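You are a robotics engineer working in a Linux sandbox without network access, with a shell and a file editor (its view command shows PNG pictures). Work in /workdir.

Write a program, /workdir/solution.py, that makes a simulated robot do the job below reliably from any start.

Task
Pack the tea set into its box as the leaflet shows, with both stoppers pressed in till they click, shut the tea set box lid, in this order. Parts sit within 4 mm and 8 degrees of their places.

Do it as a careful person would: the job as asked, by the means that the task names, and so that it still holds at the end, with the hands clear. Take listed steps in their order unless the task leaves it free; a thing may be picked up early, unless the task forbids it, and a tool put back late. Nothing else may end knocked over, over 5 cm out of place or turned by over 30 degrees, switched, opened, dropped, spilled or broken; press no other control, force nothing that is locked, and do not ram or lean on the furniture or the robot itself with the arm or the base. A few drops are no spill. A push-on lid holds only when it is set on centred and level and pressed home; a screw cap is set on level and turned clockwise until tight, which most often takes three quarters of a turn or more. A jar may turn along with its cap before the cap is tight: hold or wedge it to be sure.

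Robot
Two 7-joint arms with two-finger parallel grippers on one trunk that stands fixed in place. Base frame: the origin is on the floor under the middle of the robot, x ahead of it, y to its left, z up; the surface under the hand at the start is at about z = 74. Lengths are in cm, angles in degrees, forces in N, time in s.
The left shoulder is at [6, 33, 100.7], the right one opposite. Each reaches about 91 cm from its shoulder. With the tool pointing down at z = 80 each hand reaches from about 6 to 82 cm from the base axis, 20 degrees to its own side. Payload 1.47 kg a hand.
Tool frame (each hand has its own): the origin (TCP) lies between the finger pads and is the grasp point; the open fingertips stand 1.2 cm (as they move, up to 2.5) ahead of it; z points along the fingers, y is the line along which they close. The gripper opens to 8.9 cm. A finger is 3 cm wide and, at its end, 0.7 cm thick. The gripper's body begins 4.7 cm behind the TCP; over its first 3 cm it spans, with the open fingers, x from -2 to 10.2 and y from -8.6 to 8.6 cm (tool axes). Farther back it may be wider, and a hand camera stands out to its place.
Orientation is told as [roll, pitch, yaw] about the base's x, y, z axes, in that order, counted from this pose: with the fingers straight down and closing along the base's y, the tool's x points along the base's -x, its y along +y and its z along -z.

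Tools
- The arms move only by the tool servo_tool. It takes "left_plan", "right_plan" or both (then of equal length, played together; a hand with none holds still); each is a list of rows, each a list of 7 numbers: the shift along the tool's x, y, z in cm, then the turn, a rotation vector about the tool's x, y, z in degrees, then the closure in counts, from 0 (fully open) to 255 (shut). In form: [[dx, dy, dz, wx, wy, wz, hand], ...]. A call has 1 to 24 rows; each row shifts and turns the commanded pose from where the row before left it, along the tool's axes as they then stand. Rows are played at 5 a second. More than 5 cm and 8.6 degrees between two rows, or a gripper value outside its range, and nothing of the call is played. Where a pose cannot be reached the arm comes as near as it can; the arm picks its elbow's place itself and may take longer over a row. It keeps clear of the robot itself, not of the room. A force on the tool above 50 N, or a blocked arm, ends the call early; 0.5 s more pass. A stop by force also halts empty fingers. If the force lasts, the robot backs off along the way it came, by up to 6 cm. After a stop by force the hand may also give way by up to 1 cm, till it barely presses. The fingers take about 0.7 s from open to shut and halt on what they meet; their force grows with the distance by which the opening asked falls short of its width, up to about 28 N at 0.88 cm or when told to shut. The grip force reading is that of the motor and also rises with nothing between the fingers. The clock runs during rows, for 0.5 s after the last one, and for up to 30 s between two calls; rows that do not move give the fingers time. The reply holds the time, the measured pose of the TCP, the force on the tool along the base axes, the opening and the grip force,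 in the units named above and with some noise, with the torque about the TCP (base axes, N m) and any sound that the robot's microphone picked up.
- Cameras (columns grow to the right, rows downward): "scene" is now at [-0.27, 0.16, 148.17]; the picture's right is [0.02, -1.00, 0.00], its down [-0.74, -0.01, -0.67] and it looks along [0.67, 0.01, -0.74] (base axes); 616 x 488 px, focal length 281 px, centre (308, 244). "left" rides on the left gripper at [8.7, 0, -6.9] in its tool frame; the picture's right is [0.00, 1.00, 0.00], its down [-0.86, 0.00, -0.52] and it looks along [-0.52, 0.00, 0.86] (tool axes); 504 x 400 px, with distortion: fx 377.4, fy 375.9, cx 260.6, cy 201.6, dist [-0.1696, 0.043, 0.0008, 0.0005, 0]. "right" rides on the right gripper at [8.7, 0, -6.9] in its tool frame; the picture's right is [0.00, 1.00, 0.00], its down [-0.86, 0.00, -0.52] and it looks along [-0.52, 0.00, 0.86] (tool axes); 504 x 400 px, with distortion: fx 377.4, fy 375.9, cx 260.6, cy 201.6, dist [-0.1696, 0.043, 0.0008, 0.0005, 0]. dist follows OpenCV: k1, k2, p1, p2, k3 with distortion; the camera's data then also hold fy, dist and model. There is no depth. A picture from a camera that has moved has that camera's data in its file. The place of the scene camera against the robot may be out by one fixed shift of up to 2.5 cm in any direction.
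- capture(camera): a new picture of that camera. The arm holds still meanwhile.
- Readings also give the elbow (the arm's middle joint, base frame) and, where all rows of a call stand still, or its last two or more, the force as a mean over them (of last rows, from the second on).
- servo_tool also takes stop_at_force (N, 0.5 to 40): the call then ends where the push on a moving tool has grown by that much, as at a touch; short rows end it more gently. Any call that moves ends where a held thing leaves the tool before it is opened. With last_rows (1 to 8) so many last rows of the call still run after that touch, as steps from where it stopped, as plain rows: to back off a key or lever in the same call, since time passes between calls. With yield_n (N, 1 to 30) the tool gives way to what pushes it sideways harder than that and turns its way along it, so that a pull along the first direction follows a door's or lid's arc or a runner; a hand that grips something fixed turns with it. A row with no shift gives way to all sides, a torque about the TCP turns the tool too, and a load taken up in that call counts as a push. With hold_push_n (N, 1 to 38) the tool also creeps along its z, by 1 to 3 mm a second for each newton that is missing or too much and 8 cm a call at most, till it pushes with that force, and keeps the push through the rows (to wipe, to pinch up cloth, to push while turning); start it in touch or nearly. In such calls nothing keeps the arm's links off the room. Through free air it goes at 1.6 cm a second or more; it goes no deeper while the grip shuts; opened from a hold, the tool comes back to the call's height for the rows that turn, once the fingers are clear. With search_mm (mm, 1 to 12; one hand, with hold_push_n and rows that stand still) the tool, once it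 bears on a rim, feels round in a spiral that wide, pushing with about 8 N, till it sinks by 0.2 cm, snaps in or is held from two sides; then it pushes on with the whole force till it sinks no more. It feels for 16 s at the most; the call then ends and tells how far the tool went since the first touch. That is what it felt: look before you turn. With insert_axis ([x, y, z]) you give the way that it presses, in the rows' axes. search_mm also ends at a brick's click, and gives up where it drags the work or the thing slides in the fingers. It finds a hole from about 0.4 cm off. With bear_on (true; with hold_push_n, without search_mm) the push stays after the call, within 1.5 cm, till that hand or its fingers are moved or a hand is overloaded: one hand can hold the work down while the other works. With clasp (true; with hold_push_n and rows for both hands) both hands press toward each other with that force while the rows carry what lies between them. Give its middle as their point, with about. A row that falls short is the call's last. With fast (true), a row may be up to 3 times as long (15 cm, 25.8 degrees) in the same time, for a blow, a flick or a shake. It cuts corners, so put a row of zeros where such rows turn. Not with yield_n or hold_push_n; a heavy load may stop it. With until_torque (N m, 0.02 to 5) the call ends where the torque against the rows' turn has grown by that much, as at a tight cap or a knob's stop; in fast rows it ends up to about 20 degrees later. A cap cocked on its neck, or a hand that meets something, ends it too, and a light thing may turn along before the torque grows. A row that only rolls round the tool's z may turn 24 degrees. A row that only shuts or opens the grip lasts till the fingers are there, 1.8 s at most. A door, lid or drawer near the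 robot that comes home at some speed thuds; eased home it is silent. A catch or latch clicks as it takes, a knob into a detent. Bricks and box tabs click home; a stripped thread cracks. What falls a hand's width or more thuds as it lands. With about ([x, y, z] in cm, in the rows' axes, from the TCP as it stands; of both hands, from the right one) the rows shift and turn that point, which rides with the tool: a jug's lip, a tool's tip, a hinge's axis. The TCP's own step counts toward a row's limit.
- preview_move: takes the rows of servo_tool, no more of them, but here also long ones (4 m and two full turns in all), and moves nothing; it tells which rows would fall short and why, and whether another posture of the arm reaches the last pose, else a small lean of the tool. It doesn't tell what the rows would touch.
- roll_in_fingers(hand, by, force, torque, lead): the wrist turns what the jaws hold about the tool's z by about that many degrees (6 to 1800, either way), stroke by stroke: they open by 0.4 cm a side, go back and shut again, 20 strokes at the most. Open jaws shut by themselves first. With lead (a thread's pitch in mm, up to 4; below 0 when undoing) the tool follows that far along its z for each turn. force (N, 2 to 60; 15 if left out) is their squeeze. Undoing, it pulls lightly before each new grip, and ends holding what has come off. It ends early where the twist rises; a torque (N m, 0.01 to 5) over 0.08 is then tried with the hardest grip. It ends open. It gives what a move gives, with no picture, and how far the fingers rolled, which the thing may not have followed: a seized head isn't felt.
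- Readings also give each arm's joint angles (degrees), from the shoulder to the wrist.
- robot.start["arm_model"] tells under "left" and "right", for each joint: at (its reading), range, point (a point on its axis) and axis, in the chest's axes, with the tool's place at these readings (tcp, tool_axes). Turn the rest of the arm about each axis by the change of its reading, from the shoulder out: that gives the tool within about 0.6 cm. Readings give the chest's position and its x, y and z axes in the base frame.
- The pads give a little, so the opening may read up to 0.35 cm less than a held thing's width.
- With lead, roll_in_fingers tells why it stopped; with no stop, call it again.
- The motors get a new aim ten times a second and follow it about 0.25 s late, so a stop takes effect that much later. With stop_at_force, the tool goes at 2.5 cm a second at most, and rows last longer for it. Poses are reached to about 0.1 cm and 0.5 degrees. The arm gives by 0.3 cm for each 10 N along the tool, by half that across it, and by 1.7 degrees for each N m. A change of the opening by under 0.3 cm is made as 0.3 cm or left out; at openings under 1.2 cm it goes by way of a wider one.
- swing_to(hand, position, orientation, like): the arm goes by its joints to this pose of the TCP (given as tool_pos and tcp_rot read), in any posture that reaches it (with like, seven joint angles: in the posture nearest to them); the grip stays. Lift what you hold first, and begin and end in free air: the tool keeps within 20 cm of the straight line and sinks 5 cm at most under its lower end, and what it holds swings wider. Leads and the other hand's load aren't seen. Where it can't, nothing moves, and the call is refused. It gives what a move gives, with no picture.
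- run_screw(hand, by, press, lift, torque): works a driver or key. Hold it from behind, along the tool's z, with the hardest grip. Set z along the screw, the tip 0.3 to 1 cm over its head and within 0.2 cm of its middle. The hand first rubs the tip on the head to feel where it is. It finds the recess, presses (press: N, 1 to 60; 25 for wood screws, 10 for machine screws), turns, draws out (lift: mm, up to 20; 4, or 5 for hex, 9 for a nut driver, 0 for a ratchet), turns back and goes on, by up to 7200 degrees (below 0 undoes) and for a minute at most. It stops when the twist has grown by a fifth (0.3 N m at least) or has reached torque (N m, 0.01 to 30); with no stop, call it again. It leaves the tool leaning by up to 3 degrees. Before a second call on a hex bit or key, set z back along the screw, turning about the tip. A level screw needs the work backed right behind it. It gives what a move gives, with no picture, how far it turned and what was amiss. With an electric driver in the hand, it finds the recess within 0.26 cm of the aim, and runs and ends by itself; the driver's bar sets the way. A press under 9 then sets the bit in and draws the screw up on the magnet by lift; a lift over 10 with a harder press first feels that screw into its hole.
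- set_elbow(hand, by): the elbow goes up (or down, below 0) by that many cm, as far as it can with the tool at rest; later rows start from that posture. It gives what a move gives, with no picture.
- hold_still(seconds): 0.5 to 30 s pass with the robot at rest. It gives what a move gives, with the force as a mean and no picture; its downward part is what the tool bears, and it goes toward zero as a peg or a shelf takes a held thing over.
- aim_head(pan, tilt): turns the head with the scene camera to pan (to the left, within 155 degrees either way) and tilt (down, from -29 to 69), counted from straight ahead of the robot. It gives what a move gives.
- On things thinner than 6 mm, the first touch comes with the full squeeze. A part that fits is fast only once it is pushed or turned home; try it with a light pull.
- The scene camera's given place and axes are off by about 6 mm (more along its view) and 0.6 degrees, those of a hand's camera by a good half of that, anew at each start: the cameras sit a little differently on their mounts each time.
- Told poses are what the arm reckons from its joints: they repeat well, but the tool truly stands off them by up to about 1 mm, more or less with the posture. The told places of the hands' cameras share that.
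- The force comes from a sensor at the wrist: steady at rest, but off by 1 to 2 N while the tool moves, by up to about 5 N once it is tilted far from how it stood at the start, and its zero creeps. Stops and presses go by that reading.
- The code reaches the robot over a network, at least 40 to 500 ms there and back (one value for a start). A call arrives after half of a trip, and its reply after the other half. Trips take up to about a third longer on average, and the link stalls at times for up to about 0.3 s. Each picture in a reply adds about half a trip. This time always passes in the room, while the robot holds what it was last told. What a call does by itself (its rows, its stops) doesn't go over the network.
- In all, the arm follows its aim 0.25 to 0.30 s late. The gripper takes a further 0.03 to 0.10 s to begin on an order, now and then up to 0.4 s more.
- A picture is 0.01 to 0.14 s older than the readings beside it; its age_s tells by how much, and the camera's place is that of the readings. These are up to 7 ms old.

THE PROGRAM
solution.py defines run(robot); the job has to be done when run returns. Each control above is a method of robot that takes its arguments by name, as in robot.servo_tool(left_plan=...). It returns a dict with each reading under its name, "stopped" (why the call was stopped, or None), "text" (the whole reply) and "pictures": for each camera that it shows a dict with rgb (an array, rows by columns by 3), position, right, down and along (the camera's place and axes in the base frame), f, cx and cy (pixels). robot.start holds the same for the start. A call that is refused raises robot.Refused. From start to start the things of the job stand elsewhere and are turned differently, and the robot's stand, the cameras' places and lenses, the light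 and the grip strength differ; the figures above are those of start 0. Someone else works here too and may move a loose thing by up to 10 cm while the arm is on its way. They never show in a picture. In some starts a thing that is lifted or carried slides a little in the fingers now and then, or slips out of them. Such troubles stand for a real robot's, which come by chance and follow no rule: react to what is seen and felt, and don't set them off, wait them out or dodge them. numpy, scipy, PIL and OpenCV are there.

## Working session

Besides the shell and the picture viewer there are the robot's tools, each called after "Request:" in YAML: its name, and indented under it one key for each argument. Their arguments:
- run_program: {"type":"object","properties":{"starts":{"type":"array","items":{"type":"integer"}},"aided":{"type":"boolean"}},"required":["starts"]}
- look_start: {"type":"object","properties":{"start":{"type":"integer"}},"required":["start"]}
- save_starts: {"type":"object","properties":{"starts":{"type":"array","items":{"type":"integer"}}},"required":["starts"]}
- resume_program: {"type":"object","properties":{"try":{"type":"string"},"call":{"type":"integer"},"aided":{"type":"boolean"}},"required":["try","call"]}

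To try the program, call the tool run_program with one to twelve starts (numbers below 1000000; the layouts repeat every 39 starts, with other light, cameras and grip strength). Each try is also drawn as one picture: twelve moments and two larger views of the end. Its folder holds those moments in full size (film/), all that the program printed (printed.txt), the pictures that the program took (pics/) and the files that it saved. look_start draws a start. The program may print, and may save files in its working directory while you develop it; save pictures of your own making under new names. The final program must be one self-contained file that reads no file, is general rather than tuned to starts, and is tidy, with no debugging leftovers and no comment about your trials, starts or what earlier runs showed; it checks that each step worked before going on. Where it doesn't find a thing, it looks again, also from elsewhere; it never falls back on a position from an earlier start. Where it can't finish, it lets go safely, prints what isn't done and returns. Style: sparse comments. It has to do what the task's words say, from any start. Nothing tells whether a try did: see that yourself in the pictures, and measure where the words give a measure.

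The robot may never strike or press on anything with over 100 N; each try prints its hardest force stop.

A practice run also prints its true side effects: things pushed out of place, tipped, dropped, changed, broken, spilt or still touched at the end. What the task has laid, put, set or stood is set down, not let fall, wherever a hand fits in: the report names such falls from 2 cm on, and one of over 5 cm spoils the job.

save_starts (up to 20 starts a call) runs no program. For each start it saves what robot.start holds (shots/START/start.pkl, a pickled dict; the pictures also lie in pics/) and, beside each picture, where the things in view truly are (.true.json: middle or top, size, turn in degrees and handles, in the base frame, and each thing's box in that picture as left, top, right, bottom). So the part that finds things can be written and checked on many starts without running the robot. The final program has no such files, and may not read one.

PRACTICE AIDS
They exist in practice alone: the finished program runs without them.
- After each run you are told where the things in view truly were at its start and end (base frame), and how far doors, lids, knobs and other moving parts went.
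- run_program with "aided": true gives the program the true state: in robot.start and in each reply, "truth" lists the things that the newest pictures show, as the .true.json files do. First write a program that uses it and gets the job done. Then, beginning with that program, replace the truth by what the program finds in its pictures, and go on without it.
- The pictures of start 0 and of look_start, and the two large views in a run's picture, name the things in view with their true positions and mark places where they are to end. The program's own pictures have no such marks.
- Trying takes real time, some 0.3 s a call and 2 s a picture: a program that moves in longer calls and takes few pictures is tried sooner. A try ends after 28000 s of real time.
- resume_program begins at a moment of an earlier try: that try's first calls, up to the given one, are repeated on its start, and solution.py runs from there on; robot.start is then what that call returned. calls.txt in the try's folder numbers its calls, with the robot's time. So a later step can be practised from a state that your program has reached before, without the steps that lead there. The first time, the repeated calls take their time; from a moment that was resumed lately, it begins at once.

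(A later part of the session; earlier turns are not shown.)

```bash
cd /workdir/dev; cat crop.py show.py; ./py show.py 029_start42 46 47
```

```text
# crop.py kind run:idx ... : crops round the believed part of that kind
from pics import *
import sys
K={k.name:k for k in KINDS}
def crop(p,k,T,half=8,size=380,t='',draw=True):
    v=mkview(p); c=v.project(apply(T,(0,0,k.height/2))); s=float(v.scale(T[:3,3]))*half; z=size/(2*s)
    M=np.array([[-z,0,size/2+z*c[0]],[0,-z,size/2+z*c[1]]])
    im=cv2.warpAffine(p['pic']['rgb'][...,::-1].copy(),M,(size,size),flags=cv2.INTER_CUBIC)
    if draw:
      for x in v.project(apply(T,np.r_[silhouette(v,k,T),k.inner,k.marks][:,0])):
        cv2.circle(im,tuple(((M[:,:2]@x+M[:,2])*16).astype(int).tolist()),12,(255,0,255),-1,cv2.LINE_AA,4)
    cv2.putText(im,str(t),(5,20),0,0.6,(0,0,255),2); return im
def pose_in(p,k):
    if p['load'] and p['load'][0]==k.name: return p['tool']@p['load'][1]
    return min((T for n,T,s in p['parts'] if n==k.name),key=lambda T:norm(T[:3,3]-p['tool'][:3,3]))
if __name__=='__main__':
    k=K[sys.argv[1]]; ims=[]
    for a in sys.argv[2:]:
        r,i=a.split(':'); p=pics('024_start'+r+'' if '_' not in r else r)[int(i)] if 1 else 0
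        ims.append(crop(p,k,pose_in(p,k),t=a))
    sheet(ims,4)
# show.py run idx... : pictures with believed parts drawn
from pics import *
import sys
K={k.name:k for k in KINDS}
P=pics(sys.argv[1]); ims=[]
for i in sys.argv[2:]:
    p=P[int(i)]; c=Canvas(p,1.5); v=mkview(p)
    if p['load']:
        k=K[p['load'][0]]; T=p['tool']@p['load'][1]
        c.dots(v.project(apply(T,np.r_[silhouette(v,k,T),k.inner,k.marks][:,0])),(0,255,0))
    for n,T,s in p['parts']:
        k=K[n]
        if v.depth(T[:3,3])>3: c.dots(v.project(apply(T,np.r_[silhouette(v,k,T),k.inner,k.marks][:,0])),(255,0,255),0.8)
    ims.append(c.out(i) if p['side']!='scene' else cv2.resize(c.im,(756,600)))
sheet(ims,2)
```

View /workdir/dev/v.png

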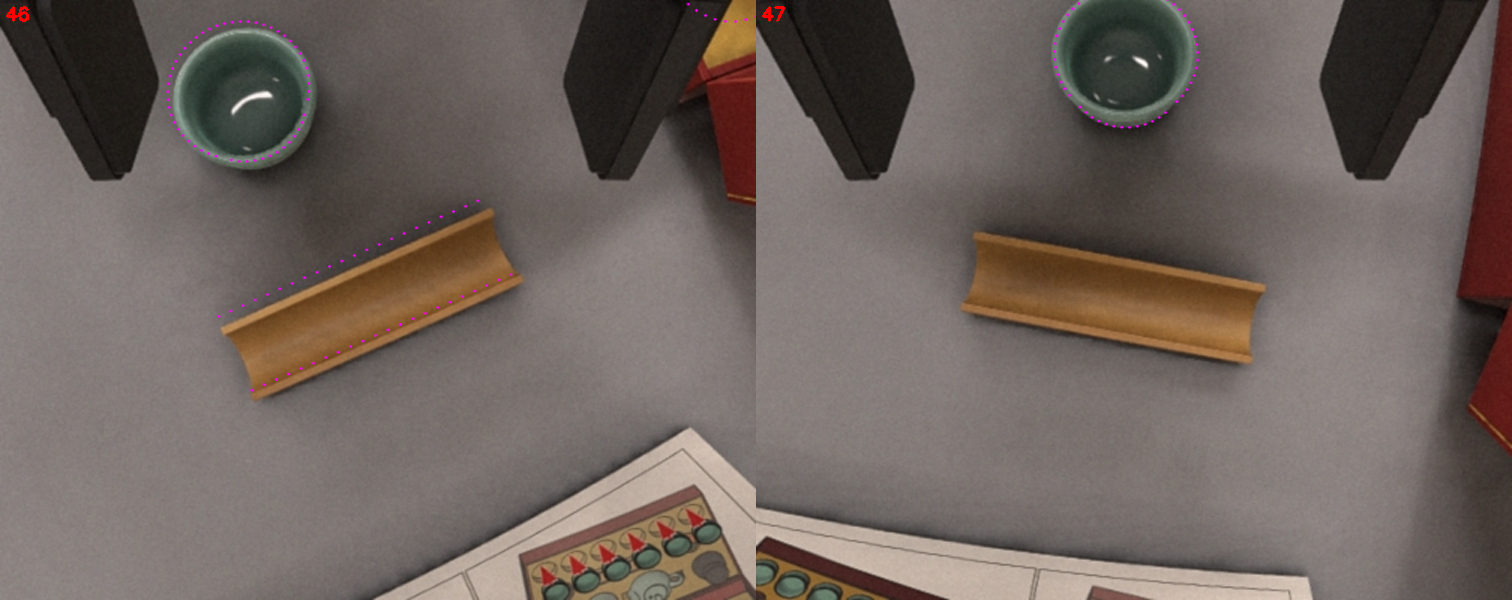

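```bash
cd /workdir/dev; cat > t.py <<'EOF'
import mock
from mock import *
def go(n):
    R=Robot(n);p=Packer(R);p.prepare();w=p.world;pl=p.planner
    for k,T in R.parts:
        if k in (SCOOP,CUP,PET): w.parts.append(Part(k,T,trust=1))
    s=w.loose(SCOOP)[0];out='%d scoop %s %.0f'%(n,s.at[:2],yaw_of(s.pose))
    if pl.taking_cost(s,p.arms)<np.inf: return out+' ok %.1f'%pl.taking_cost(s,p.arms)
    def table():
        res=[]
        for a in p.free_arms():
          for off in (-3,0,3):
            row=[]
            for phi in (0,15,30,45,55):
                SCOOP.askew={b+c*phi:0 for b in (0,180) for c in (1,-1)};SCOOP.gape=8.88 if phi>15 else 6 if phi else 4.2
                with moved(s,s.pose@frame((off,0,0))):
                    st,c,_=pl.grips(a,s,s.pose,False)
                i=np.unravel_index(c.argmin(),c.shape);row.append('%4.1f/%d'%(c.min(),TILTS[i[1]]) if c.min()<9 else '   -  ')
            if any('/' in r for r in row): res.append('     %s off %2d '%(a.side,off)+' '.join(row))
        SCOOP.askew={0:0,180:0};SCOOP.gape=4.2
        return res
    res=table()
    if not any(r[19:].count('/')>=3 for r in res):
        for moves,angle,holds in pl.lowerings():
            if angle==20:
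                with pl.supposing(angle,holds): res+=['   lid 20']+table()
    return '\n'.join([out]+res)
with Pool(2) as pool:
    for r in pool.imap(go,range(39)):
        if 'ok' not in r or float(r.split()[-1])>-1: print(r,flush=True)
EOF
./py t.py
```

```text
3 scoop [ 81.9 -28.5] -92
     right off -3    -    0.3/48 -0.6/24 -0.8/24 -0.9/24
     right off  0    -      -   -0.6/24 -0.8/12 -0.9/24
     right off  3    -      -   -0.5/24 -0.8/24 -0.9/24
4 scoop [ 81.5 -42. ] 108 ok -0.2
5 scoop [ 76.3 -16.6] 103
     right off -3    -   -0.9/12 -1.0/12 -1.1/-12 -1.1/24
     right off  0    -   -0.9/-12 -1.0/-12 -1.1/-12 -1.1/36
     right off  3    -    0.1/48 -0.3/48 -0.6/48    -  
10 scoop [ 74.2 -15. ] 85 ok -0.1
11 scoop [ 77.6 -23.9] -93 ok -0.9
14 scoop [80.  -9.2] -92
     right off  0    -    0.1/48 -0.2/48  0.1/48    -  
     right off  3    -   -0.3/36 -0.6/36 -0.9/24 -0.9/36
25 scoop [ 88.2 -11.7] 90
   lid 20
   lid 20
30 scoop [ 72.2 -27.9] 77
     right off -3 -1.0/-12 -1.2/-12 -1.1/36 -1.7/12 -1.7/12
     right off  0    -   -0.4/36 -0.4/36 -1.2/36 -1.1/24
35 scoop [ 71.4 -10.3] -100 ok -0.4
38 scoop [ 74.2 -31.7] -93 ok 0.2
```

```bash
cd /workdir/dev; cat e1.py replay.py; sed -n 208,216p ../runs/029_start42/calls.txt | cut -c1-120
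```

```text
from replay import *
pk,P=state_at('027_start53',89)
m=pk.planner.lid_move([pk.arms[1]],108,20);print(m.stance,m.angles,m.tilts,m.state(pk.world.box,108))
body='''
def run(robot):
    robot.start.setdefault('arm_model', MODEL)
    pk = Packer(robot); w = pk.world; w.box = np.array(%r); arm = pk.arms[1]; arm.opening = 2.8; arm.eye = np.array(%r)
    m = LidMove(0, arm, np.array(%r), np.array(%r), np.array(%r))
    arm.look()
    for a in range(108, 20, -8):
        s = arm.follow(tool_frame([m.state(w.box, b) for b in (a - 4, a - 8)])); w.angle = a - 8
        arm.look(); _say('   ', a - 8, [(t['name'][-3:], t['centre'], t.get('now'), t.get('yaw')) for t in robot.truth if 'set box' in t['name']], s)
        if s: break
'''%(pk.world.box.tolist(),P[25]['eye'].tolist(),m.stance.tolist(),m.angles.tolist(),m.tilts.tolist())
st=pickle.load(open('/workdir/shots/14/start.pkl','rb'))
src=SRC+'\narray=np.array\nMODEL=%r\n'%({h:{k:np.array(v).tolist() for k,v in st['arm_model'][h].items()} for h in SIDES},)+body+open('trace.py').read()
open('/workdir/solution.py','w').write(src)
print([t for t in P[25]['truth'] if 'box' in t['name']])
# rebuild the planner's state at a call of a run
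from pics import *
import re,os
K={k.name:k for k in KINDS}
class Fake:
    def __init__(s,st): s.start=st
def state_at(run,call):
    d=glob.glob(f'/workdir/runs/{run}*')[0];s=int(d.split('start')[1]);P=pics(run);p=[q for q in P if q['n']<=call][-1]
    pk=Packer(Fake(pickle.load(open(f'/workdir/shots/{s%39}/start.pkl','rb'))));w=pk.world
    sc=next(q for q in P if q['side']=='scene');w.box=P[min(11,len(P)-1)]['box'];scene=View(sc['pic'],np.median(View(sc['pic']).tone[...,:2],(0,1)))
    b=find_box(scene)[0];scene.pose=frame(w.box[:3,3]-b[:3,3])@scene.told;w.furnish(scene);w.box=p['box'];w.angle=p['angle']
    w.parts=[Part(K[k],T,seat=None if i is None else SEATS[i],trust=1) for k,T,i in p['parts']]
    m=np.load(d+'/map.npz');w.seen,w.bare,w.clutter=m['seen'],m['bare'],m['clutter']
    for l in open(d+'/trace.txt'):
        m=re.match(r'(\d+) \d+ ([lr]) \S+ \d+ \[(.*?)\] \[(.*?)\] F .* o (\S+) .* J \[(.*?)\]',l)
        if m and int(m[1])<=call:
            a=pk.arms[m[2]=='r'];f=lambda t:[float(x) for x in t.split()];r=dict(a.reading)
            r.update({a.side+'_tool_pos':f(m[3]),a.side+'_tcp_rot':f(m[4]),a.side+'_opening':float(m[5]),a.side+'_joint angles':f(m[6])});a.reading=r;a.opening=float(m[5]);a.aimed=a.pose
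    return pk,P
208 358.7 s capture
209 361.1 s swing_to
210 363.2 s swing_to
211 365.2 s servo_tool
212 365.4 s capture
213 368.1 s servo_tool
214 370.3 s swing_to
215 372.9 s servo_tool
216 375.2 s servo_tool
```

```bash
cd /workdir/dev; cat > resume.py <<'EOF'
# resume.py RUN CALL [BODY.py]: solution.py that takes up the state of that moment
from replay import *
import sys,base64,zlib
run_,call=sys.argv[1],int(sys.argv[2]);pk,P=state_at(run_,call);w=pk.world
s=int(run_.split('start')[1]);st=pickle.load(open(f'/workdir/shots/{s%39}/start.pkl','rb'))
last={h:[p for p in P if p['side']==h and (p['n']<=call or 'calibrate' not in p['who'])][-1] for h in SIDES}
last={h:([p for p in P if p['side']==h and p['eye'].any()] or [last[h]])[0] for h in SIDES}
p=[q for q in P if q['n']<=call][-1]
sc=next(q for q in P if q['side']=='scene');b=find_box(View(sc['pic'],np.median(View(sc['pic']).tone[...,:2],(0,1))))[0]
D=dict(model=st['arm_model'],world={k:getattr(w,k) for k in 'box angle standing room front left leaflet seen bare clutter'.split()},parts=p['parts'],
  arms={h:(last[h]['eye'],last[h]['balance']) for h in SIDES},head=P[min(11,len(P)-1)]['box'][:3,3]-b[:3,3])
text='''
import pickle, base64, zlib
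_D = pickle.loads(zlib.decompress(base64.b64decode(%r)))
def _restore(pk):
    K = {k.name: k for k in KINDS}
    pk.world.__dict__.update(_D['world']); pk.head_error = _D['head']
    pk.world.parts = [Part(K[k], T, {K[k]: 100}, 1.0, 10, 1, None if i is None else SEATS[i]) for k, T, i in _D['parts']]
    for a in pk.arms:
        a.eye, a.balance = _D['arms'][a.side]; a.wide_view = a.look(); a.opening = OPEN if a.read('opening') > 8.7 else float(a.read('opening'))
    pk.arms[0].wide_view.covered[:] = pk.arms[1].wide_view.covered[:] = _open_cover(pk.arms[0])
def _open_cover(a):
    v = a.wide_view.but(covered=0 * a.wide_view.covered); b = finger_balls(OPEN); v.cover_balls(apply(a.pose, b[:, :3]), b[:, 3] + 0.15); return v.covered
Packer.prepare = _restore
_run1 = run
def run(robot):
    robot.start.setdefault('arm_model', _D['model'])
    %s
'''%(base64.b64encode(zlib.compress(pickle.dumps(D))),'_run1(robot)' if len(sys.argv)<4 else 'pk = Packer(robot); pk.prepare(); body(pk, pk.world, robot)')
open('/workdir/solution.py','w').write(SRC+text+(open(sys.argv[3]).read() if len(sys.argv)>3 else '')+open('trace.py').read())
EOF
cat > b1.py <<'EOF'
def body(pk, w, robot):
    arm = pk.arms[1]; s = w.loose(SCOOP)[0]
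    def tell(t):
        arm.look(); _print(t, [(q['centre'], q['yaw'], q.get('tilt')) for q in robot.truth if 'scoop' in q['name']], 'o', arm.read('opening'), arm.state.round(1), arm.read('wrist_force'))
    pk.close_up(s.at)
    # press and drag
    st = np.array([0, 0, 0, 3, 30.]); corner = apply(tool_frame(st), (-1.5, 0, tip_ahead(0)))
    st = shifted(st, apply(s.pose, (0, 0, 1.2)) - corner)
    pk.travel(arm, shifted(st, UP * 3), 0)
    arm.line(shifted(st, -0.5 * UP), 0.4, stop_at_force=2); tell('touch')
    arm.line(shifted(arm.state, -0.3 * UP)); tell('press')
    arm.follow(tool_frame(between(arm.state, shifted(arm.state, (-2, -1, -0.3)), 0.5, 4))); tell('drag')
    arm.line(shifted(arm.state, UP * 3))
    for phi in (45, 30):
        w.forget(s, 14); pk.close_up(s.at); s = w.loose(SCOOP)[0]
        SCOOP.askew = {b + c * phi: 0 for b in (0, 180) for c in (1, -1)}; SCOOP.gape = OPEN
        states, cost, _ = pk.planner.grips(arm, s, s.pose, False)
        take = states[np.unravel_index(cost.argmin(), cost.shape)]
        pk.travel(arm, shifted(take, UP * 4), OPEN); tell('hover %d' % phi)
        arm.line(take, 0.5, stop_at_force=6); arm.grip(2.0); tell('shut')
        arm.play(np.zeros((5, 6))); tell('wait')
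        arm.grip(OPEN); arm.line(shifted(take, UP * 4)); tell('up')
EOF
./py resume.py 029_start42 212 b1.py
```

```text
(no output)
```

Request:
resume_program:
  try: "029_start42"
  call: 212
  aided: true

```text
start 42: the program ran to its end; ended at 407 s after 38 calls; force stops 0; side effects: none; picture: runs/030_start42/film.png
truly, at the start (base frame, cm): tea set box middle [70.0, 4.5, 75.8], turned -94.0 degrees; celadon pot middle [86.0, 35.2, 76.4], turned -88.0 degrees; celadon pot lid middle [68.9, 29.1, 75.4], turned -174.0 degrees; celadon pitcher middle [72.2, -20.6, 76.6], turned 83.0 degrees; celadon strainer middle [78.0, -40.3, 75.2], turned -128.0 degrees; small caddy middle [74.1, 38.5, 76.5], turned -108.0 degrees; small caddy middle [51.4, -30.0, 76.5], turned -132.0 degrees; celadon cup middle [51.5, 43.2, 75.5], turned 24.0 degrees; celadon cup middle [75.5, 30.0, 75.5], turned 177.0 degrees; celadon cup middle [48.0, 27.4, 75.5], turned 100.0 degrees; celadon cup middle [55.6, -20.2, 75.5], turned 75.0 degrees; celadon cup middle [73.2, -29.4, 75.5], turned -53.0 degrees; celadon cup middle [61.8, -34.0, 75.5], turned 179.0 degrees; clay tea pet middle [64.6, 42.2, 75.4], turned 24.0 degrees; clay lid rest middle [52.8, -40.8, 75.3], turned 54.0 degrees; bamboo scoop middle [81.9, -28.5, 74.7], turned -92.0 degrees
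truly, at the end (base frame, cm): tea set box middle [70.0, 4.5, 75.8], turned -94.0 degrees; celadon pot middle [76.2, 7.7, 77.2], turned -94.0 degrees; celadon pot lid middle [76.2, 7.0, 80.0], turned -95.0 degrees; celadon pitcher middle [75.5, -2.0, 77.4], turned -93.0 degrees; celadon strainer middle [75.7, -2.0, 80.2], turned -117.0 degrees; small caddy middle [76.9, 17.7, 77.3], turned -141.0 degrees; small caddy middle [75.0, -9.4, 77.3], turned -135.0 degrees; celadon cup middle [51.5, 43.2, 75.5], turned 24.0 degrees; celadon cup middle [75.5, 30.0, 75.5], turned 177.0 degrees; celadon cup middle [48.0, 27.4, 75.5], turned 100.0 degrees; celadon cup middle [55.6, -20.2, 75.5], turned 75.0 degrees; celadon cup middle [73.2, -29.4, 75.5], turned -53.0 degrees; celadon cup middle [61.8, -34.0, 75.5], turned 179.0 degrees; clay tea pet middle [64.6, 42.2, 75.4], turned 24.0 degrees; clay lid rest middle [68.2, -7.5, 77.5], turned 64.0 degrees; bamboo scoop middle [81.6, -28.1, 74.7], turned -101.0 degrees
touch [([81.9, -28.5, 74.8], -92.0, 2)] o 0.0 [ 81.6 -28.5  78.1   2.9  29.9] [ 1.3 -0.4  1.2]
press [([81.9, -28.5, 74.7], -92.0, 0)] o 0.0 [ 81.7 -28.5  78.1   2.8  30. ] [-0.1 -0.4  4.3]
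drag [([82.1, -29.0, 74.7], -92.0, 0)] o 0.0 [ 79.6 -29.5  77.7   2.9  29.9] [ 1.1 -0.6  0.4]
hover 45 [([82.1, -29.0, 74.7], -92.0, 0)] o 8.88 [ 81.4 -29.3  81.4  43.6  12. ] [ 0.2  0.2 -0.1]
shut [([81.7, -28.4, 74.7], -93.0, 0)] o 1.89 [ 81.6 -29.3  78.   43.5  12.1] [ 0.1 -1.   6.4]
wait [([81.7, -28.4, 74.7], -93.0, 0)] o 1.89 [ 81.6 -29.3  78.   43.5  12.1] [ 0.2 -1.1  6.4]
up [([81.7, -28.4, 74.7], -93.0, 0)] o 8.84 [ 81.5 -29.2  81.3  43.5  12. ] [ 0.5  0.1 -0.1]
hover 30 [([81.7, -28.4, 74.7], -93.0, 0)] o 8.84 [ 81.4 -28.8  81.5  57.9  23.9] [0.  0.6 0.1]
shut [([81.3, -28.0, 74.9], -101.0, 15)] o 1.96 [ 81.6 -28.9  78.2  58.2  24.1] [ 0.3 -0.4  5.8]
wait [([81.3, -28.0, 74.9], -101.0, 15)] o 1.96 [ 81.6 -28.8  78.1  58.2  24.1] [ 0.  -0.3  5.9]
up [([81.6, -28.1, 74.7], -101.0, 0)] o 8.88 [ 81.4 -28.8  81.5  58.2  23.7] [-0.3  0.5 -0.1]
calls 38 pics 16 cpu 2
```

```bash
cd /workdir/dev; cat > t.py <<'EOF'
from replay import *
pk,P=state_at('029_start64',268);w=pk.world;pl=pk.planner
s=w.loose(SCOOP)[0];print(s.at,yaw_of(s.pose),'leaflet',w.leaflet[:3,3],yaw_of(w.leaflet),'front',w.front,[ (p.kind.name,p.at[:2]) for p in w.loose() if norm(p.at-s.at)<15])
w.clutter[:]=99
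a=pk.arms[1]
for cup in (1,0):
  if not cup: w.parts=[p for p in w.parts if p is s or norm(p.at-s.at)>12]
  with pl.supposing(20,{}):
    print('hook, cup',cup)
    for al in (4,-4):
      for hd in (-20,0,15,30,45):
        row=''
        for t in range(14,63,6):
            st=np.array([0,0,0,hd,t]);c=apply(s.pose,(al,0,0.3))+np.array([1.8+1.2*np.tan(np.radians(t)),0,0])
            st=shifted(st,c-apply(tool_frame(st),(-1.5,0,tip_ahead(0))))
            ok=a.chain.solve(st[None])[1][0];g=pl.hand_room(a,tool_frame(st[None]),0,None,s)[0]
            row+=' %4.1f%s'%(g,'+' if ok else 'x')
        print(al,c[:2],hd,row)
    if not cup:
      for off in (-4,0,4):
        for hd in (20,35,45,55,65):
          row=''
          for t in (12,24,36,48,60):
            st=grip_state(SCOOP,s.pose@frame((off,0,0)),np.array([hd]),np.array([t]));st=backed_off(st,-1)
            ok=a.chain.solve(st)[1][0];g=pl.hand_room(a,tool_frame(st),OPEN,None,s)[0]
            row+=' %4.1f%s'%(g,'+' if ok else 'x')
          print('squeeze',off,hd,row)
EOF
./py t.py
```

```text
[ 87.99 -11.58  74.  ] 88.63821888808336 leaflet [ 96.03 -40.97  74.  ] -91.5 front 38.02986540616092 [('cup', array([ 80.8 , -17.67])), ('scoop', array([ 87.99, -11.58]))]
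hook, cup 1
4 [92.14 -7.58] -20   0.3x  0.3x  0.3x  0.3x  0.3x  0.3x  0.3x  0.3x -1.3x
4 [92.14 -7.58] 0   0.3x  0.3x  0.3x  0.3x  0.3x  0.3x  0.3x -0.1x -1.8x
4 [92.14 -7.58] 15   0.3x  0.3x  0.3x  0.3x  0.3x  0.3x  0.3x  0.2x -1.5x
4 [92.14 -7.58] 30   0.3x  0.3x  0.3x  0.3x  0.3x  0.3x -0.1x -1.1x -2.1x
4 [92.14 -7.58] 45   0.3x  0.3x  0.3x  0.3x  0.3x  0.3x -0.7x -1.8x -2.5x
-4 [ 91.95 -15.58] -20  -2.6x -2.2x -1.7x -0.8x  0.3x  0.3x  0.3x  0.3x -1.4x
-4 [ 91.95 -15.58] 0  -1.5x -1.1x -0.8x -0.5x -0.3x -0.1x -0.9+ -2.0x -3.3x
-4 [ 91.95 -15.58] 15  -2.1x -1.6x -1.4x -1.3x -1.1x -0.9+ -0.9x -2.0x -3.3x
-4 [ 91.95 -15.58] 30  -2.6x -2.2x -2.2x -1.9x -1.8x -1.8x -1.8x -1.8+ -2.0x
-4 [ 91.95 -15.58] 45  -2.8x -2.8x -2.5x -2.2x -2.2x -2.2x -2.2x -2.3x -2.7x
hook, cup 0
4 [92.14 -7.58] -20   0.3x  0.3x  0.3x  0.3x  0.3x  0.3x  0.3x  0.3x -1.3x
4 [92.14 -7.58] 0   0.3x  0.3x  0.3x  0.3x  0.3x  0.3x  0.3x -0.1x -1.8x
4 [92.14 -7.58] 15   0.3x  0.3x  0.3x  0.3x  0.3x  0.3x  0.3x  0.2x -1.5x
4 [92.14 -7.58] 30   0.3x  0.3x  0.3x  0.3x  0.3x  0.3x  0.3x  0.3x -0.3x
4 [92.14 -7.58] 45   0.3x  0.3x  0.3x  0.3x  0.3x  0.3x  0.3x  0.3x -0.3x
-4 [ 91.95 -15.58] -20  -2.6x -2.2x -1.7x -0.8x  0.3x  0.3x  0.3x  0.3x -1.4x
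-4 [ 91.95 -15.58] 0  -1.5x -1.1x -0.8x -0.5x -0.3x -0.1x -0.1+ -0.1x -1.7x
-4 [ 91.95 -15.58] 15  -2.1x -1.6x -1.4x -1.3x -1.1x -0.9+ -0.9x -1.0x -1.2x
-4 [ 91.95 -15.58] 30  -2.6x -2.2x -2.2x -1.9x -1.8x -1.8x -1.8x -1.8+ -1.9x
-4 [ 91.95 -15.58] 45  -2.8x -2.8x -2.5x -2.2x -2.2x -2.2x -2.2x -2.3x -2.7x
squeeze -4 20  -1.3x -1.0x -0.5+ -0.5x -0.5x
squeeze -4 35  -2.2x -2.0x -1.5x -1.3+ -1.5x
squeeze -4 45  -2.3x -2.3x -2.3x -2.2+ -2.3+
squeeze -4 55  -2.3x -2.3x -2.3x -2.3x -2.3x
squeeze -4 65  -2.3x -2.3x -2.3x -2.3x -2.3x
squeeze 0 20  -0.7x -0.4x  0.1x  0.3x -1.9x
squeeze 0 35  -2.0x -1.7x -1.4x -1.3+ -1.5x
squeeze 0 45  -1.4x -2.0x -2.3x -2.2x -2.3+
squeeze 0 55  -0.5x -1.2x -2.3x -2.3x -2.3x
squeeze 0 65   0.5x -0.3x -1.5x -2.3x -2.3x
squeeze 4 20   0.9x  0.9x  0.8x  0.6x -2.7x
squeeze 4 35   0.9x  0.9x  0.8x  0.5x -1.2x
squeeze 4 45   0.9x  0.9x  0.8x  0.3x -0.5x
squeeze 4 55   0.9x  0.9x  0.8x  0.6x -0.5x
squeeze 4 65   0.9x  0.9x  0.8x  0.6x -0.5x
```

```bash
cd /workdir/dev; grep -n "tow" ../runs/029_start64/trace.txt | cut -c1-150 | sed -E 's/  +/ /g'
```

```text
347:226 PIC 49 right tow>close_up>look>look
349:227 382 r tow>travel>go>grip 1 [ 84.59 -13.01 85.61] [ 0. 31. -159.8] F [ 0.1 0.6 -0.3] o 0.0 22.5 J [ 14 59 0 58 6 33 -11] M [-0.0
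350:228 384 r tow>travel>go>swing 0 [ 87.97 -15.66 80.94] [ 0.2 34.1 -165.3] F [ 0.1 0.5 -0.2] o 0.0 23.2 J [13 72 -2 44 6 30 -6] M [-0.06 -0.0
351:229 387 r clear_behind_lid>stage>tow>line 11 [ 88. -15.61 78.37] [ 0.2 34.1 -165.3] F [0.3 0.5 0.1] o 0.0 22.3 J [13 75 -2 42 6 29 -6] M [
352:230 390 r <genexpr>>clear_behind_lid>stage>tow 11 [ 82.27 -12.85 78.18] [ -0.2 17.9 -165.6] F [ 0.1 0.4 -0.3] o 0.0 22.9 J [16 71 -4 41 5 50
353:231 393 r clear_behind_lid>stage>tow>line 4 [ 82.22 -12.87 81.09] [ -0.2 17.9 -165.6] F [-0.1 0.6 -0.4] o 0.0 23.3 J [16 68 -4 42 5 52 -1] M
356:234 PIC 50 right tow>close_up>look>look
381:258 PIC 52 right tow>close_up>look>look
```

```bash
cd /workdir/dev; cat > c6.py <<'EOF'
from ed import *
sub(F,"self.towing_states(part, arm, poses[:last + 1], 4 * end)) is not None:","self.towing_states(part, arm, poses[:last + 1], rim)) is not None:")
sub(F,"            for last in range(2, len(poses)):\n","            rim = (4 * end, -1.05 * end * sense, 0.65)\n            for last in range(2, len(poses)):\n")
cut(F,"    def towing_states(","            free = self.room(arm, states.reshape(-1, 5), 0",
'''    def towing_states(self, part, arm, poses, rim):
        """States in which a corner of the shut fingers bears down on the scoop's rim and follows it, or None."""
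        tilts, corners = np.arange(14, 53, 2), apply(poses, [rim])[:, 0]
        corners = np.r_[corners[:1] + UP * HOVER, corners]
        for swivel in (0, 20, -20, 40, -40):
            states = np.c_[np.zeros((len(tilts), 3)), 0 * tilts + bearing(part.at - arm.chain.shoulder) + swivel, tilts]
            states = np.array([shifted(states, corner - apply(tool_frame(states), [(-1.5, 0, tip_ahead(0))])[:, 0]) for corner in corners])
''')
cut(G,"            touched = arm.line(states[1], 0.4, stop_at_force=2)","            arm.line(shifted(arm.state, UP * 3))\n            self.world.forget",
'''            arm.line(states[1], 0.4, stop_at_force=4)
            if arm.follow(tool_frame(shifted(states[1:], UP * (arm.state[2] - states[1, 2]))), stop_at_force=8):
                self.planner.setbacks.append((arm, states[1]))
''')
EOF
python3 c6.py; cat > b1.py <<'EOF'
def body(pk, w, robot):
    arm = pk.arms[1]
    def tell(t):
        arm.look(); _print(t, [(q['centre'], q['yaw'], q.get('tilt')) for q in robot.truth if 'scoop' in q['name']], arm.state.round(1), arm.read('wrist_force'))
    if w.angle < 60: pk.planner.holds = {pk.arms[0]: pk.arms[0].balls(pk.arms[0].posture)}
    f = arm.follow
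    def follow(poses, **k):
        r = f(poses, **k); tell(str(k)); return r
    arm.follow = follow
    for _ in range(2):
        s = w.loose(SCOOP)[0]; _print('cost', pk.planner.taking_cost(s, [arm]), s.at, yaw_of(s.pose))
        if pk.planner.taking_cost(s, [arm]) > 5: pk.tow(s)
EOF
./py resume.py 029_start42 212 b1.py
```

```text
(no output)
```

Request:
resume_program:
  try: "029_start42"
  call: 212
  aided: true

```text
start 42: the program ran to its end; ended at 402 s after 28 calls; force stops 0; side effects: none; picture: runs/031_start42/film.png
truly, at the start (base frame, cm): tea set box middle [70.0, 4.5, 75.8], turned -94.0 degrees; celadon pot middle [86.0, 35.2, 76.4], turned -88.0 degrees; celadon pot lid middle [68.9, 29.1, 75.4], turned -174.0 degrees; celadon pitcher middle [72.2, -20.6, 76.6], turned 83.0 degrees; celadon strainer middle [78.0, -40.3, 75.2], turned -128.0 degrees; small caddy middle [74.1, 38.5, 76.5], turned -108.0 degrees; small caddy middle [51.4, -30.0, 76.5], turned -132.0 degrees; celadon cup middle [51.5, 43.2, 75.5], turned 24.0 degrees; celadon cup middle [75.5, 30.0, 75.5], turned 177.0 degrees; celadon cup middle [48.0, 27.4, 75.5], turned 100.0 degrees; celadon cup middle [55.6, -20.2, 75.5], turned 75.0 degrees; celadon cup middle [73.2, -29.4, 75.5], turned -53.0 degrees; celadon cup middle [61.8, -34.0, 75.5], turned 179.0 degrees; clay tea pet middle [64.6, 42.2, 75.4], turned 24.0 degrees; clay lid rest middle [52.8, -40.8, 75.3], turned 54.0 degrees; bamboo scoop middle [81.9, -28.5, 74.7], turned -92.0 degrees
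truly, at the end (base frame, cm): tea set box middle [70.0, 4.5, 75.8], turned -94.0 degrees; celadon pot middle [76.2, 7.7, 77.2], turned -94.0 degrees; celadon pot lid middle [76.2, 7.0, 80.0], turned -95.0 degrees; celadon pitcher middle [75.5, -2.0, 77.4], turned -93.0 degrees; celadon strainer middle [75.7, -2.0, 80.2], turned -117.0 degrees; small caddy middle [76.9, 17.7, 77.3], turned -141.0 degrees; small caddy middle [75.0, -9.4, 77.3], turned -135.0 degrees; celadon cup middle [51.5, 43.2, 75.5], turned 24.0 degrees; celadon cup middle [75.5, 30.0, 75.5], turned 177.0 degrees; celadon cup middle [48.0, 27.4, 75.5], turned 100.0 degrees; celadon cup middle [55.6, -20.2, 75.5], turned 75.0 degrees; celadon cup middle [73.2, -29.4, 75.5], turned -53.0 degrees; celadon cup middle [61.8, -34.0, 75.5], turned 179.0 degrees; clay tea pet middle [64.6, 42.2, 75.4], turned 24.0 degrees; clay lid rest middle [68.2, -7.5, 77.5], turned 64.0 degrees; bamboo scoop middle [80.8, -28.5, 74.7], turned -93.0 degrees
cost inf [ 81.1  -28.69  74.  ] 88.8189044701355
{'stop_at_force': 4} [([81.9, -28.5, 74.8], -92.0, 4)] [ 82.6 -32.5  78.1   3.1  32.4] [ 1.2 -0.7  0.9]
{'stop_at_force': 8} [([81.2, -28.5, 74.7], -93.0, 0)] [ 79.4 -32.2  78.1   3.7  30.2] [ 1.  -0.9  0.4]
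{} [([81.2, -28.5, 74.7], -93.0, 0)] [ 79.4 -32.2  81.    3.6  30.2] [ 0.9 -0.4  0.4]
cost inf [ 80.9  -28.64  74.  ] 88.08755489965458
{'stop_at_force': 4} [([81.3, -28.5, 74.8], -93.0, 6)] [ 81.9 -32.7  78.1   3.2  32.6] [ 1.1 -0.8  1.2]
{'stop_at_force': 8} [([80.8, -28.5, 74.7], -93.0, 0)] [ 79.6 -32.5  78.1   3.3  29.9] [ 0.9 -1.1  1.2]
{} [([80.8, -28.5, 74.7], -93.0, 0)] [ 79.6 -32.5  81.1   3.2  29.8] [ 1.1 -0.7  0.5]
calls 28 pics 12 cpu 8
```

```bash
cd /workdir/dev; cat > b1.py <<'EOF'
def body(pk, w, robot):
    arm = pk.arms[1]
    def truth():
        arm.look(); return [(q['centre'], q['yaw'], q.get('tilt')) for q in robot.truth if 'scoop' in q['name']]
    def tell(t):
        _print(t, truth(), apply(arm.pose, (-1.5, 0, tip_ahead(0))), arm.read('wrist_force'))
    def at(x, y, z):
        st = np.array([0, 0, 0, 3, 30.]); return shifted(st, np.array([x, y, z]) - apply(tool_frame(st), (-1.5, 0, tip_ahead(0))))
    pk.travel(arm, at(82, -32.5, 77), 0)
    for e in (-1.2, -0.6, 0, 0.6, 1.2):
        x = 81.76 + e
        arm.line(at(x, -32.5, 76)); arm.line(at(x, -32.5, 74.3), 0.15, stop_at_force=2); tell(e); arm.line(at(x, -32.5, 76))
    arm.line(at(82.2, -32.5, 76)); arm.line(at(82.2, -32.5, 74.3), 0.15, stop_at_force=2); s = shifted(arm.state, -0.35 * UP)
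    for d in (0, 0.7, 1.4, 2.1, 2.8):
        arm.follow(tool_frame([shifted(s, (-d, 0, 0))])); tell('drag %.1f' % d)
    arm.line(shifted(s, (-2.8, 0, 3))); tell('up')
EOF
./py resume.py 029_start42 212 b1.py
```

```text
(no output)
```

Request:
resume_program:
  try: "029_start42"
  call: 212
  aided: true

```text
start 42: the program ran to its end; ended at 404 s after 38 calls; force stops 0; side effects: none; picture: runs/032_start42/film.png
truly, at the start (base frame, cm): tea set box middle [70.0, 4.5, 75.8], turned -94.0 degrees; celadon pot middle [86.0, 35.2, 76.4], turned -88.0 degrees; celadon pot lid middle [68.9, 29.1, 75.4], turned -174.0 degrees; celadon pitcher middle [72.2, -20.6, 76.6], turned 83.0 degrees; celadon strainer middle [78.0, -40.3, 75.2], turned -128.0 degrees; small caddy middle [74.1, 38.5, 76.5], turned -108.0 degrees; small caddy middle [51.4, -30.0, 76.5], turned -132.0 degrees; celadon cup middle [51.5, 43.2, 75.5], turned 24.0 degrees; celadon cup middle [75.5, 30.0, 75.5], turned 177.0 degrees; celadon cup middle [48.0, 27.4, 75.5], turned 100.0 degrees; celadon cup middle [55.6, -20.2, 75.5], turned 75.0 degrees; celadon cup middle [73.2, -29.4, 75.5], turned -53.0 degrees; celadon cup middle [61.8, -34.0, 75.5], turned 179.0 degrees; clay tea pet middle [64.6, 42.2, 75.4], turned 24.0 degrees; clay lid rest middle [52.8, -40.8, 75.3], turned 54.0 degrees; bamboo scoop middle [81.9, -28.5, 74.7], turned -92.0 degrees
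truly, at the end (base frame, cm): tea set box middle [70.0, 4.5, 75.8], turned -94.0 degrees; celadon pot middle [76.2, 7.7, 77.2], turned -94.0 degrees; celadon pot lid middle [76.2, 7.0, 80.0], turned -95.0 degrees; celadon pitcher middle [75.5, -2.0, 77.4], turned -93.0 degrees; celadon strainer middle [75.7, -2.0, 80.2], turned -117.0 degrees; small caddy middle [76.9, 17.7, 77.3], turned -141.0 degrees; small caddy middle [75.0, -9.4, 77.3], turned -135.0 degrees; celadon cup middle [51.5, 43.2, 75.5], turned 24.0 degrees; celadon cup middle [75.5, 30.0, 75.5], turned 177.0 degrees; celadon cup middle [48.0, 27.4, 75.5], turned 100.0 degrees; celadon cup middle [55.6, -20.2, 75.5], turned 75.0 degrees; celadon cup middle [73.2, -29.4, 75.5], turned -53.0 degrees; celadon cup middle [61.8, -34.0, 75.5], turned 179.0 degrees; clay tea pet middle [64.6, 42.2, 75.4], turned 24.0 degrees; clay lid rest middle [68.2, -7.5, 77.5], turned 64.0 degrees; bamboo scoop middle [80.7, -28.5, 74.7], turned -92.0 degrees
-1.2 [([81.9, -28.5, 74.8], -92.0, 1)] [ 80.61 -32.51  75.23] [ 0.9 -0.6  0.9]
-0.6 [([81.9, -28.5, 74.7], -92.0, 0)] [ 81.1  -32.49  75.23] [ 1.2 -0.4  1.2]
0 [([81.9, -28.5, 74.7], -92.0, 0)] [ 81.75 -32.47  75.21] [ 0.9 -0.8  1. ]
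0.6 [([81.9, -28.5, 74.8], -92.0, 1)] [ 82.42 -32.48  75.19] [ 0.8 -0.8  0.9]
1.2 [([81.9, -28.5, 74.8], -92.0, 2)] [ 82.97 -32.48  75.2 ] [ 1.6 -0.3  1.7]
drag 0.0 [([81.9, -28.5, 74.8], -92.0, 3)] [ 82.28 -32.45  75.21] [ 0.5 -1.   3.5]
drag 0.7 [([81.5, -28.5, 74.7], -92.0, 0)] [ 81.68 -32.43  75.23] [ 2.7 -0.5  4. ]
drag 1.4 [([81.1, -28.5, 74.7], -92.0, 0)] [ 80.96 -32.43  75.23] [ 2.9 -0.6  4.7]
drag 2.1 [([80.7, -28.5, 74.8], -92.0, 3)] [ 80.2  -32.43  75.25] [ 2.9 -0.6  5.2]
drag 2.8 [([80.3, -28.5, 75.0], -92.0, 27)] [ 79.48 -32.42  75.34] [ 1.3 -0.7  6.2]
up [([80.7, -28.5, 74.7], -92.0, 0)] [ 79.3  -32.43  77.91] [ 0.8 -0.6  0.1]
calls 38 pics 13 cpu 0
```

```bash
cd /workdir/dev; ./tr.sh 029_start49 209 222 200; echo; ./tr.sh 029_start48 370 388 200
```

```text
209 367 r travel>go>swing 0 [50.81 -3.91 85.55] [0. -0.1 164.2] F [0.3 0. -0.4] o 4.32 0.1 
210 369 r travel>go>swing 0 [59.2 -20.91 84.85] [-0.1 11.6 170.6] F [-0.1 0. 0.7] o 4.32 0.2 
211 372 r travel>go>swing 0 [74.19 -15.91 81.13] [-0.2 47.9 -95.6] F [-0.4 0.2 -1.3] o 4.32 0.1 
212 PIC 46 right reach_for>look>look
 judge [('scoop', 0.79, 0.82, [0.3, -0.36])]
213 377 r travel>go>swing 0 [73.71 -27.15 85.8] [-0.1 -25.2 95.8] F [0.1 0.5 -1.2] o 4.32 0.0 
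214 380 r travel>go>swing 0 [74.51 -16.01 81.39] [0.1 -12. 84.5] F [0.1 0.3 -0.6] o 4.32 0.0 
215 PIC 47 right reach_for>look>look
 judge [('scoop', 0.93, 1.0, [-0.3, 0.4])]
216 381 r travel>go>swing 0 [74.69 -21.65 83.11] [0.2 -12.1 77.5] F [0.3 1.2 -1.1] o 4.32 0.0 
217 387 r travel>go>swing 0 [74.18 -15.86 81.2] [-0.2 48.2 -95.9] F [-0.6 0.4 -1.2] o 4.32 0.1 
218 PIC 48 right reach_for>look>look
 judge [('scoop', 0.76, 0.82, [0.3, -0.38])]
219 392 r travel>go>swing 0 [70.22 -18.07 82.1] [0. -15.5 95.] F [0.3 0.6 -0.6] o 4.32 0.1 
220 393 r travel>go>swing 0 [74.49 -15.96 81.41] [0.2 -11.8 84.5] F [-0.1 0.1 -0.8] o 4.32 0.0 
221 PIC 49 right reach_for>look>look
 judge [('scoop', 0.96, 1.0, [-0.36, 0.36])]
!! Setback: the scoop does not stay put
222 395 r travel>go>swing 0 [74.75 -18.68 81.74] [-0.1 -15. 90.3] F [-0.1 0.3 -0.7] o 4.32 0.0 

370 PIC 73 left pack>look>look
 measure cup agree 0.97 d [-0.09 0.08 0.11] rot [-0.59 -0.67 -0.]
 ## sits_well ('cup', True, ([-0.09, 0.08, 0.11, -0.59, -0.67, -0.]), ('true', [-0.0, 0.21, 0.02], 'yaw', 0, 'tilt', 0, 'box', [0.01, -0.03]))
371 655 l travel>go>grip 1 [51.89 -1.02 84.11] [0.2 -0.1 -99.4] F [-0.7 0. 0.2] o 4.84 0.1 
372 658 l travel>go>swing 0 [74.09 15.77 105.67] [-0.1 11.9 -174.7] F [-0.2 -0.4 -0.4] o 4.84 0.0 
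373 PIC 74 left take_lid>look>look
374 660 l take_lid>align>line 3 [74.31 15.71 104.27] [-0.1 12. -174.7] F [0. 0.1 0.] o 4.84 0.1 
375 662 l lead_lid>take_lid>line 7 [74.85 15.78 101.8] [-0.1 11.9 -174.7] F [-0.4 -0.1 0.2] o 4.84 0.0 
376 664 l lead_lid>take_lid>grip 1 [74.85 15.75 101.8] [-0.1 11.9 -174.7] F [0.1 0.1 0.4] o 3.2 10.5 
377 665 l bring_lid_to>lead_lid>swing_lid 5 [68.77 15.11 102.93] [-0.2 16. -174.6] F [0.2 -2.4 0.5] o 3.2 10.6 
378 667 l bring_lid_to>lead_lid>swing_lid 5 [62.7 14.51 102.51] [-0.2 16. -174.7] F [0.3 -3.2 -0.1] o 3.2 10.3 
379 669 l bring_lid_to>lead_lid>swing_lid 5 [56.88 13.96 100.52] [0. 16.1 -174.7] F [0.3 -3.6 -0.5] o 3.2 11.1 
380 671 l bring_lid_to>lead_lid>swing_lid 5 [51.87 13.48 97.18] [0. 16.1 -174.7] F [0.2 -3.6 -0.8] o 3.2 10.7 
381 673 l bring_lid_to>lead_lid>swing_lid 5 [47.85 13.2 92.62] [0. 16.1 -174.8] F [-0.4 -2.9 0.] o 3.2 10.4 
382 674 l bring_lid_to>lead_lid>swing_lid 5 [45.16 12.97 87.24] [0. 16.3 -174.7] F [3. -2.5 -1.7] o 3.2 10.5 
383 676 l bring_lid_to>lead_lid>swing_lid 5 [44. 12.85 81.26] [-0.1 16.1 -174.7] F [-1.9 -1.2 -0.9] o 3.2 9.9 
384 678 l bring_lid_to>lead_lid>swing_lid 23 [43.98 12.87 80.84] [-0.1 16.1 -174.6] F [0.6 -0.3 -1.] o 3.2 10.1 STOP row 5 (left hand): the force on the tool changed by as much as was asked; the c
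385 679 l lose_lid>let_lid_go>grip 1 [43.9 12.86 80.95] [-0.1 16.1 -174.6] F [-0.1 0. -0.2] o 4.76 0.1 heard: thud 
386 681 l lose_lid>let_lid_go>line 5 [42.66 12.75 84.91] [-0.1 16.1 -174.7] F [-0.2 0.2 0.] o 4.76 0.0 
!! Setback: something keeps the lid from shutting
387 684 l park>go>swing 0 [27.97 48.05 112.08] [0.1 10.2 -170.] F [-0.2 0.2 -0.3] o 4.76 0.0 
388 PIC 75 scene bring_lid_to>check_box>look_from_head
 ## check_box (0, ([57.49, 14.13]), -84.65947215035426)
!! The tea set is packed and the lid is shut.
```

```bash
cd /workdir/dev; ./tr.sh 029_start50 106 152 170
```

```text
106 195 l raise_lid>lead_lid>swing_lid 5 [71.18 2.45 102.31] [0. 39.9 174.4] F [-0.8 -1.4 3.7] o 3.2 11.6 
107 197 l raise_lid>lead_lid>swing_lid 5 [77.4 1.86 102.53] [0. 39.7 174.4] F [-0.4 -1. -1.8] o 3.2 10.6 
108 200 l raise_lid>lead_lid>swing_lid 4 [81.88 1.4 101.62] [0. 39.9 174.4] F [0.3 -1. 2.3] o 3.2 10.9 
109 201 l lead_lid>let_lid_go>grip 1 [81.89 1.42 101.47] [0. 39.9 174.4] F [-0.1 -1.2 1.1] o 4.75 0.1 
110 202 l lead_lid>let_lid_go>line 6 [79.35 1.67 104.5] [0. 39.9 174.4] F [-0.3 -1. 1.2] o 4.75 0.0 
111 204 l travel>go>swing 0 [79.55 1.71 103.77] [-0.4 60. 174.1] F [-0.4 -1.3 2.4] o 4.75 0.2 
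112 PIC 42 left take_lid>look>look
113 206 l take_lid>align>line 3 [80.87 1.57 102.99] [-0.3 59.9 174.2] F [-0.3 -1.5 2.2] o 4.75 0.0 
114 208 l lead_lid>take_lid>line 6 [83.03 1.31 101.81] [-0.3 59.9 174.2] F [-0.6 -1.4 2.4] o 4.75 0.0 
115 208 l lead_lid>take_lid>grip 1 [83.03 1.3 101.81] [-0.3 59.9 174.2] F [-0.6 -1.9 2.3] o 3.2 10.6 
116 210 l lid_lowered>lead_lid>swing_lid 5 [77.2 1.85 103.] [-0.1 60. 174.3] F [-0.1 -2.6 4.1] o 3.2 10.8 
117 212 l lid_lowered>lead_lid>swing_lid 5 [71.37 2.44 102.73] [0.3 55.9 174.6] F [0. -2.7 -0.4] o 3.2 11.0 
118 213 l lid_lowered>lead_lid>swing_lid 4 [67.11 2.85 101.46] [0.5 56.1 174.8] F [-0.6 -2.3 1.8] o 3.2 10.9 
119 215 l lead_lid>let_lid_go>grip 1 [67.11 2.91 101.45] [0. 56. 174.4] F [-0.2 -1.3 2.2] o 4.75 0.0 heard: thud 
120 216 l lead_lid>let_lid_go>line 6 [63.7 3.19 103.66] [0. 56. 174.4] F [-0.3 -1.5 2.3] o 4.75 0.1 
121 219 l park>go>swing 0 [42.31 34.59 108.82] [0.1 18.6 -163.1] F [0.3 -0.6 0.5] o 4.75 0.1 
122 220 l park>go>swing 0 [27.96 48.01 111.98] [0.1 10. -170.1] F [0.3 -0.8 0.2] o 4.75 0.0 
123 222 r travel>go>grip 1 [28.06 -48.06 112.03] [0.1 10. 170.1] F [-0.2 0.4 0.2] o 4.85 0.1 
124 224 r travel>go>swing 0 [44.14 -25.82 108.01] [0. 13.8 171.5] F [-0.3 0.2 0.8] o 4.85 0.1 
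125 227 r travel>go>swing 0 [63.22 3.29 102.92] [0.5 52.1 174.8] F [-0.2 0. 1.1] o 4.85 0.0 
126 PIC 43 right take_lid>look>look
 settle box agree 0.06 d [-0.05 0. -0.] rot [0. 0. 0.07]
 settle box agree 0.12 d [-0.01 0. -0.01] rot [0. 0. 0.03]
 settle box agree 0.13 d [-0.13 0.03 -0.01] rot [0. 0. 0.05]
!! Setback: the box is not where it was
127 229 r park>go>swing 0 [44.13 -25.85 108.02] [-0.3 14. 171.5] F [0. 0.2 0.7] o 4.85 0.0 
128 231 r park>go>swing 0 [28. -48.02 112.] [0. 10.3 169.9] F [-0.1 0.4 0.9] o 4.85 0.0 
129 PIC 44 scene bring_lid_to>check_box>look_from_head
 ## check_box (0, ([65.58, 3.02]), -95.55297996248113)
130 235 r travel>go>swing 0 [38.21 -19.34 95.35] [0.3 17.6 170.] F [0. 0.1 0.6] o 4.85 0.0 
131 238 r travel>go>swing 0 [48.85 4.67 81.87] [-0.2 43.9 174.3] F [0. 0.3 0.6] o 4.85 0.1 
132 PIC 45 right take_lid>look>look
133 239 r take_lid>align>line 3 [49.84 4.55 80.8] [-0.2 43.9 174.2] F [-0.6 0.1 0.6] o 4.85 0.1 
134 241 r lead_lid>take_lid>line 6 [51.58 4.44 79.01] [-0.2 43.9 174.2] F [0. 0.6 0.7] o 4.85 0.0 
135 242 r lead_lid>take_lid>grip 1 [51.57 4.41 79.02] [-0.2 43.9 174.2] F [0.2 0.7 0.8] o 3.2 11.3 
136 244 r bring_lid_to>lead_lid>swing_lid 5 [52.41 4.32 84.97] [0.2 48. 174.5] F [1.8 0.8 -0.7] o 3.2 10.7 
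137 246 r bring_lid_to>lead_lid>swing_lid 5 [54.91 4.08 90.62] [0.1 48. 174.5] F [-2.1 -0.7 1.1] o 3.2 11.0 
138 247 r bring_lid_to>lead_lid>swing_lid 5 [58.81 3.66 95.43] [0.1 47.9 174.5] F [1.5 1.2 -2.] o 3.2 11.6 
139 249 r bring_lid_to>lead_lid>swing_lid 4 [62.47 3.34 98.21] [0.1 48.1 174.5] F [-1.6 -0.4 1.9] o 3.2 10.7 
140 250 r bring_lid_to>lead_lid>swing_lid 4 [66.59 2.93 100.18] [0.2 47.8 174.5] F [0.4 0.9 -2.4] o 3.2 10.9 
141 251 r lead_lid>let_lid_go>grip 1 [66.49 2.97 100.66] [-0.2 48.1 174.3] F [-1.8 0.5 2.9] o 4.79 0.8 
142 253 r lead_lid>let_lid_go>line 6 [63.48 3.23 103.33] [-0.1 48. 174.4] F [0.2 0.5 0.3] o 4.75 0.0 heard: thud 
143 255 r park>go>swing 0 [44.14 -25.86 108.01] [0. 13.8 171.4] F [0.1 0.8 0.5] o 4.75 0.0 
144 257 r park>go>swing 0 [27.98 -48.02 111.97] [0.1 10.1 170.] F [-0.4 0.4 0.4] o 4.75 0.0 
145 259 l travel>go>swing 0 [42.28 34.54 108.76] [-0.3 18.6 -163.1] F [0.3 -1.1 0.6] o 4.75 0.1 
146 261 l travel>go>swing 0 [63.81 3.14 103.76] [0.2 56.2 174.7] F [-0.5 -1.7 2.3] o 4.75 0.0 
147 PIC 46 left take_lid>look>look
 settle box agree 0.06 d [-0.04 0.04 -0.] rot [0. 0. -0.09]
 settle box agree 0.06 d [0.09 0.01 -0.01] rot [0. 0. -0.07]
 settle box agree 0.10 d [0.09 -0.05 -0.01] rot [0. 0. 0.12]
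148 263 l take_lid>align>line 3 [65.02 3.11 102.87] [0. 56.2 174.4] F [-0.2 -1.3 2.1] o 4.75 0.1 
149 265 l lead_lid>take_lid>line 7 [67.14 2.9 101.5] [0. 56.2 174.4] F [-0.2 -1.3 2.1] o 4.75 0.0 
150 266 l lead_lid>take_lid>grip 1 [67.14 2.89 101.49] [0. 56.2 174.4] F [-0.1 -1.4 2.2] o 2.77 0.1 
151 267 l lose_lid>let_lid_go>grip 1 [67.14 2.89 101.49] [0. 56.2 174.4] F [-0.1 -1.3 2.2] o 4.75 0.2 
152 269 l lose_lid>let_lid_go>line 5 [63.81 3.26 103.74] [0. 56.2 174.4] F [-0.4 -1.4 2.2] o 4.75 0.1 
!! Setback: the fingers missed the tab of the lid
```

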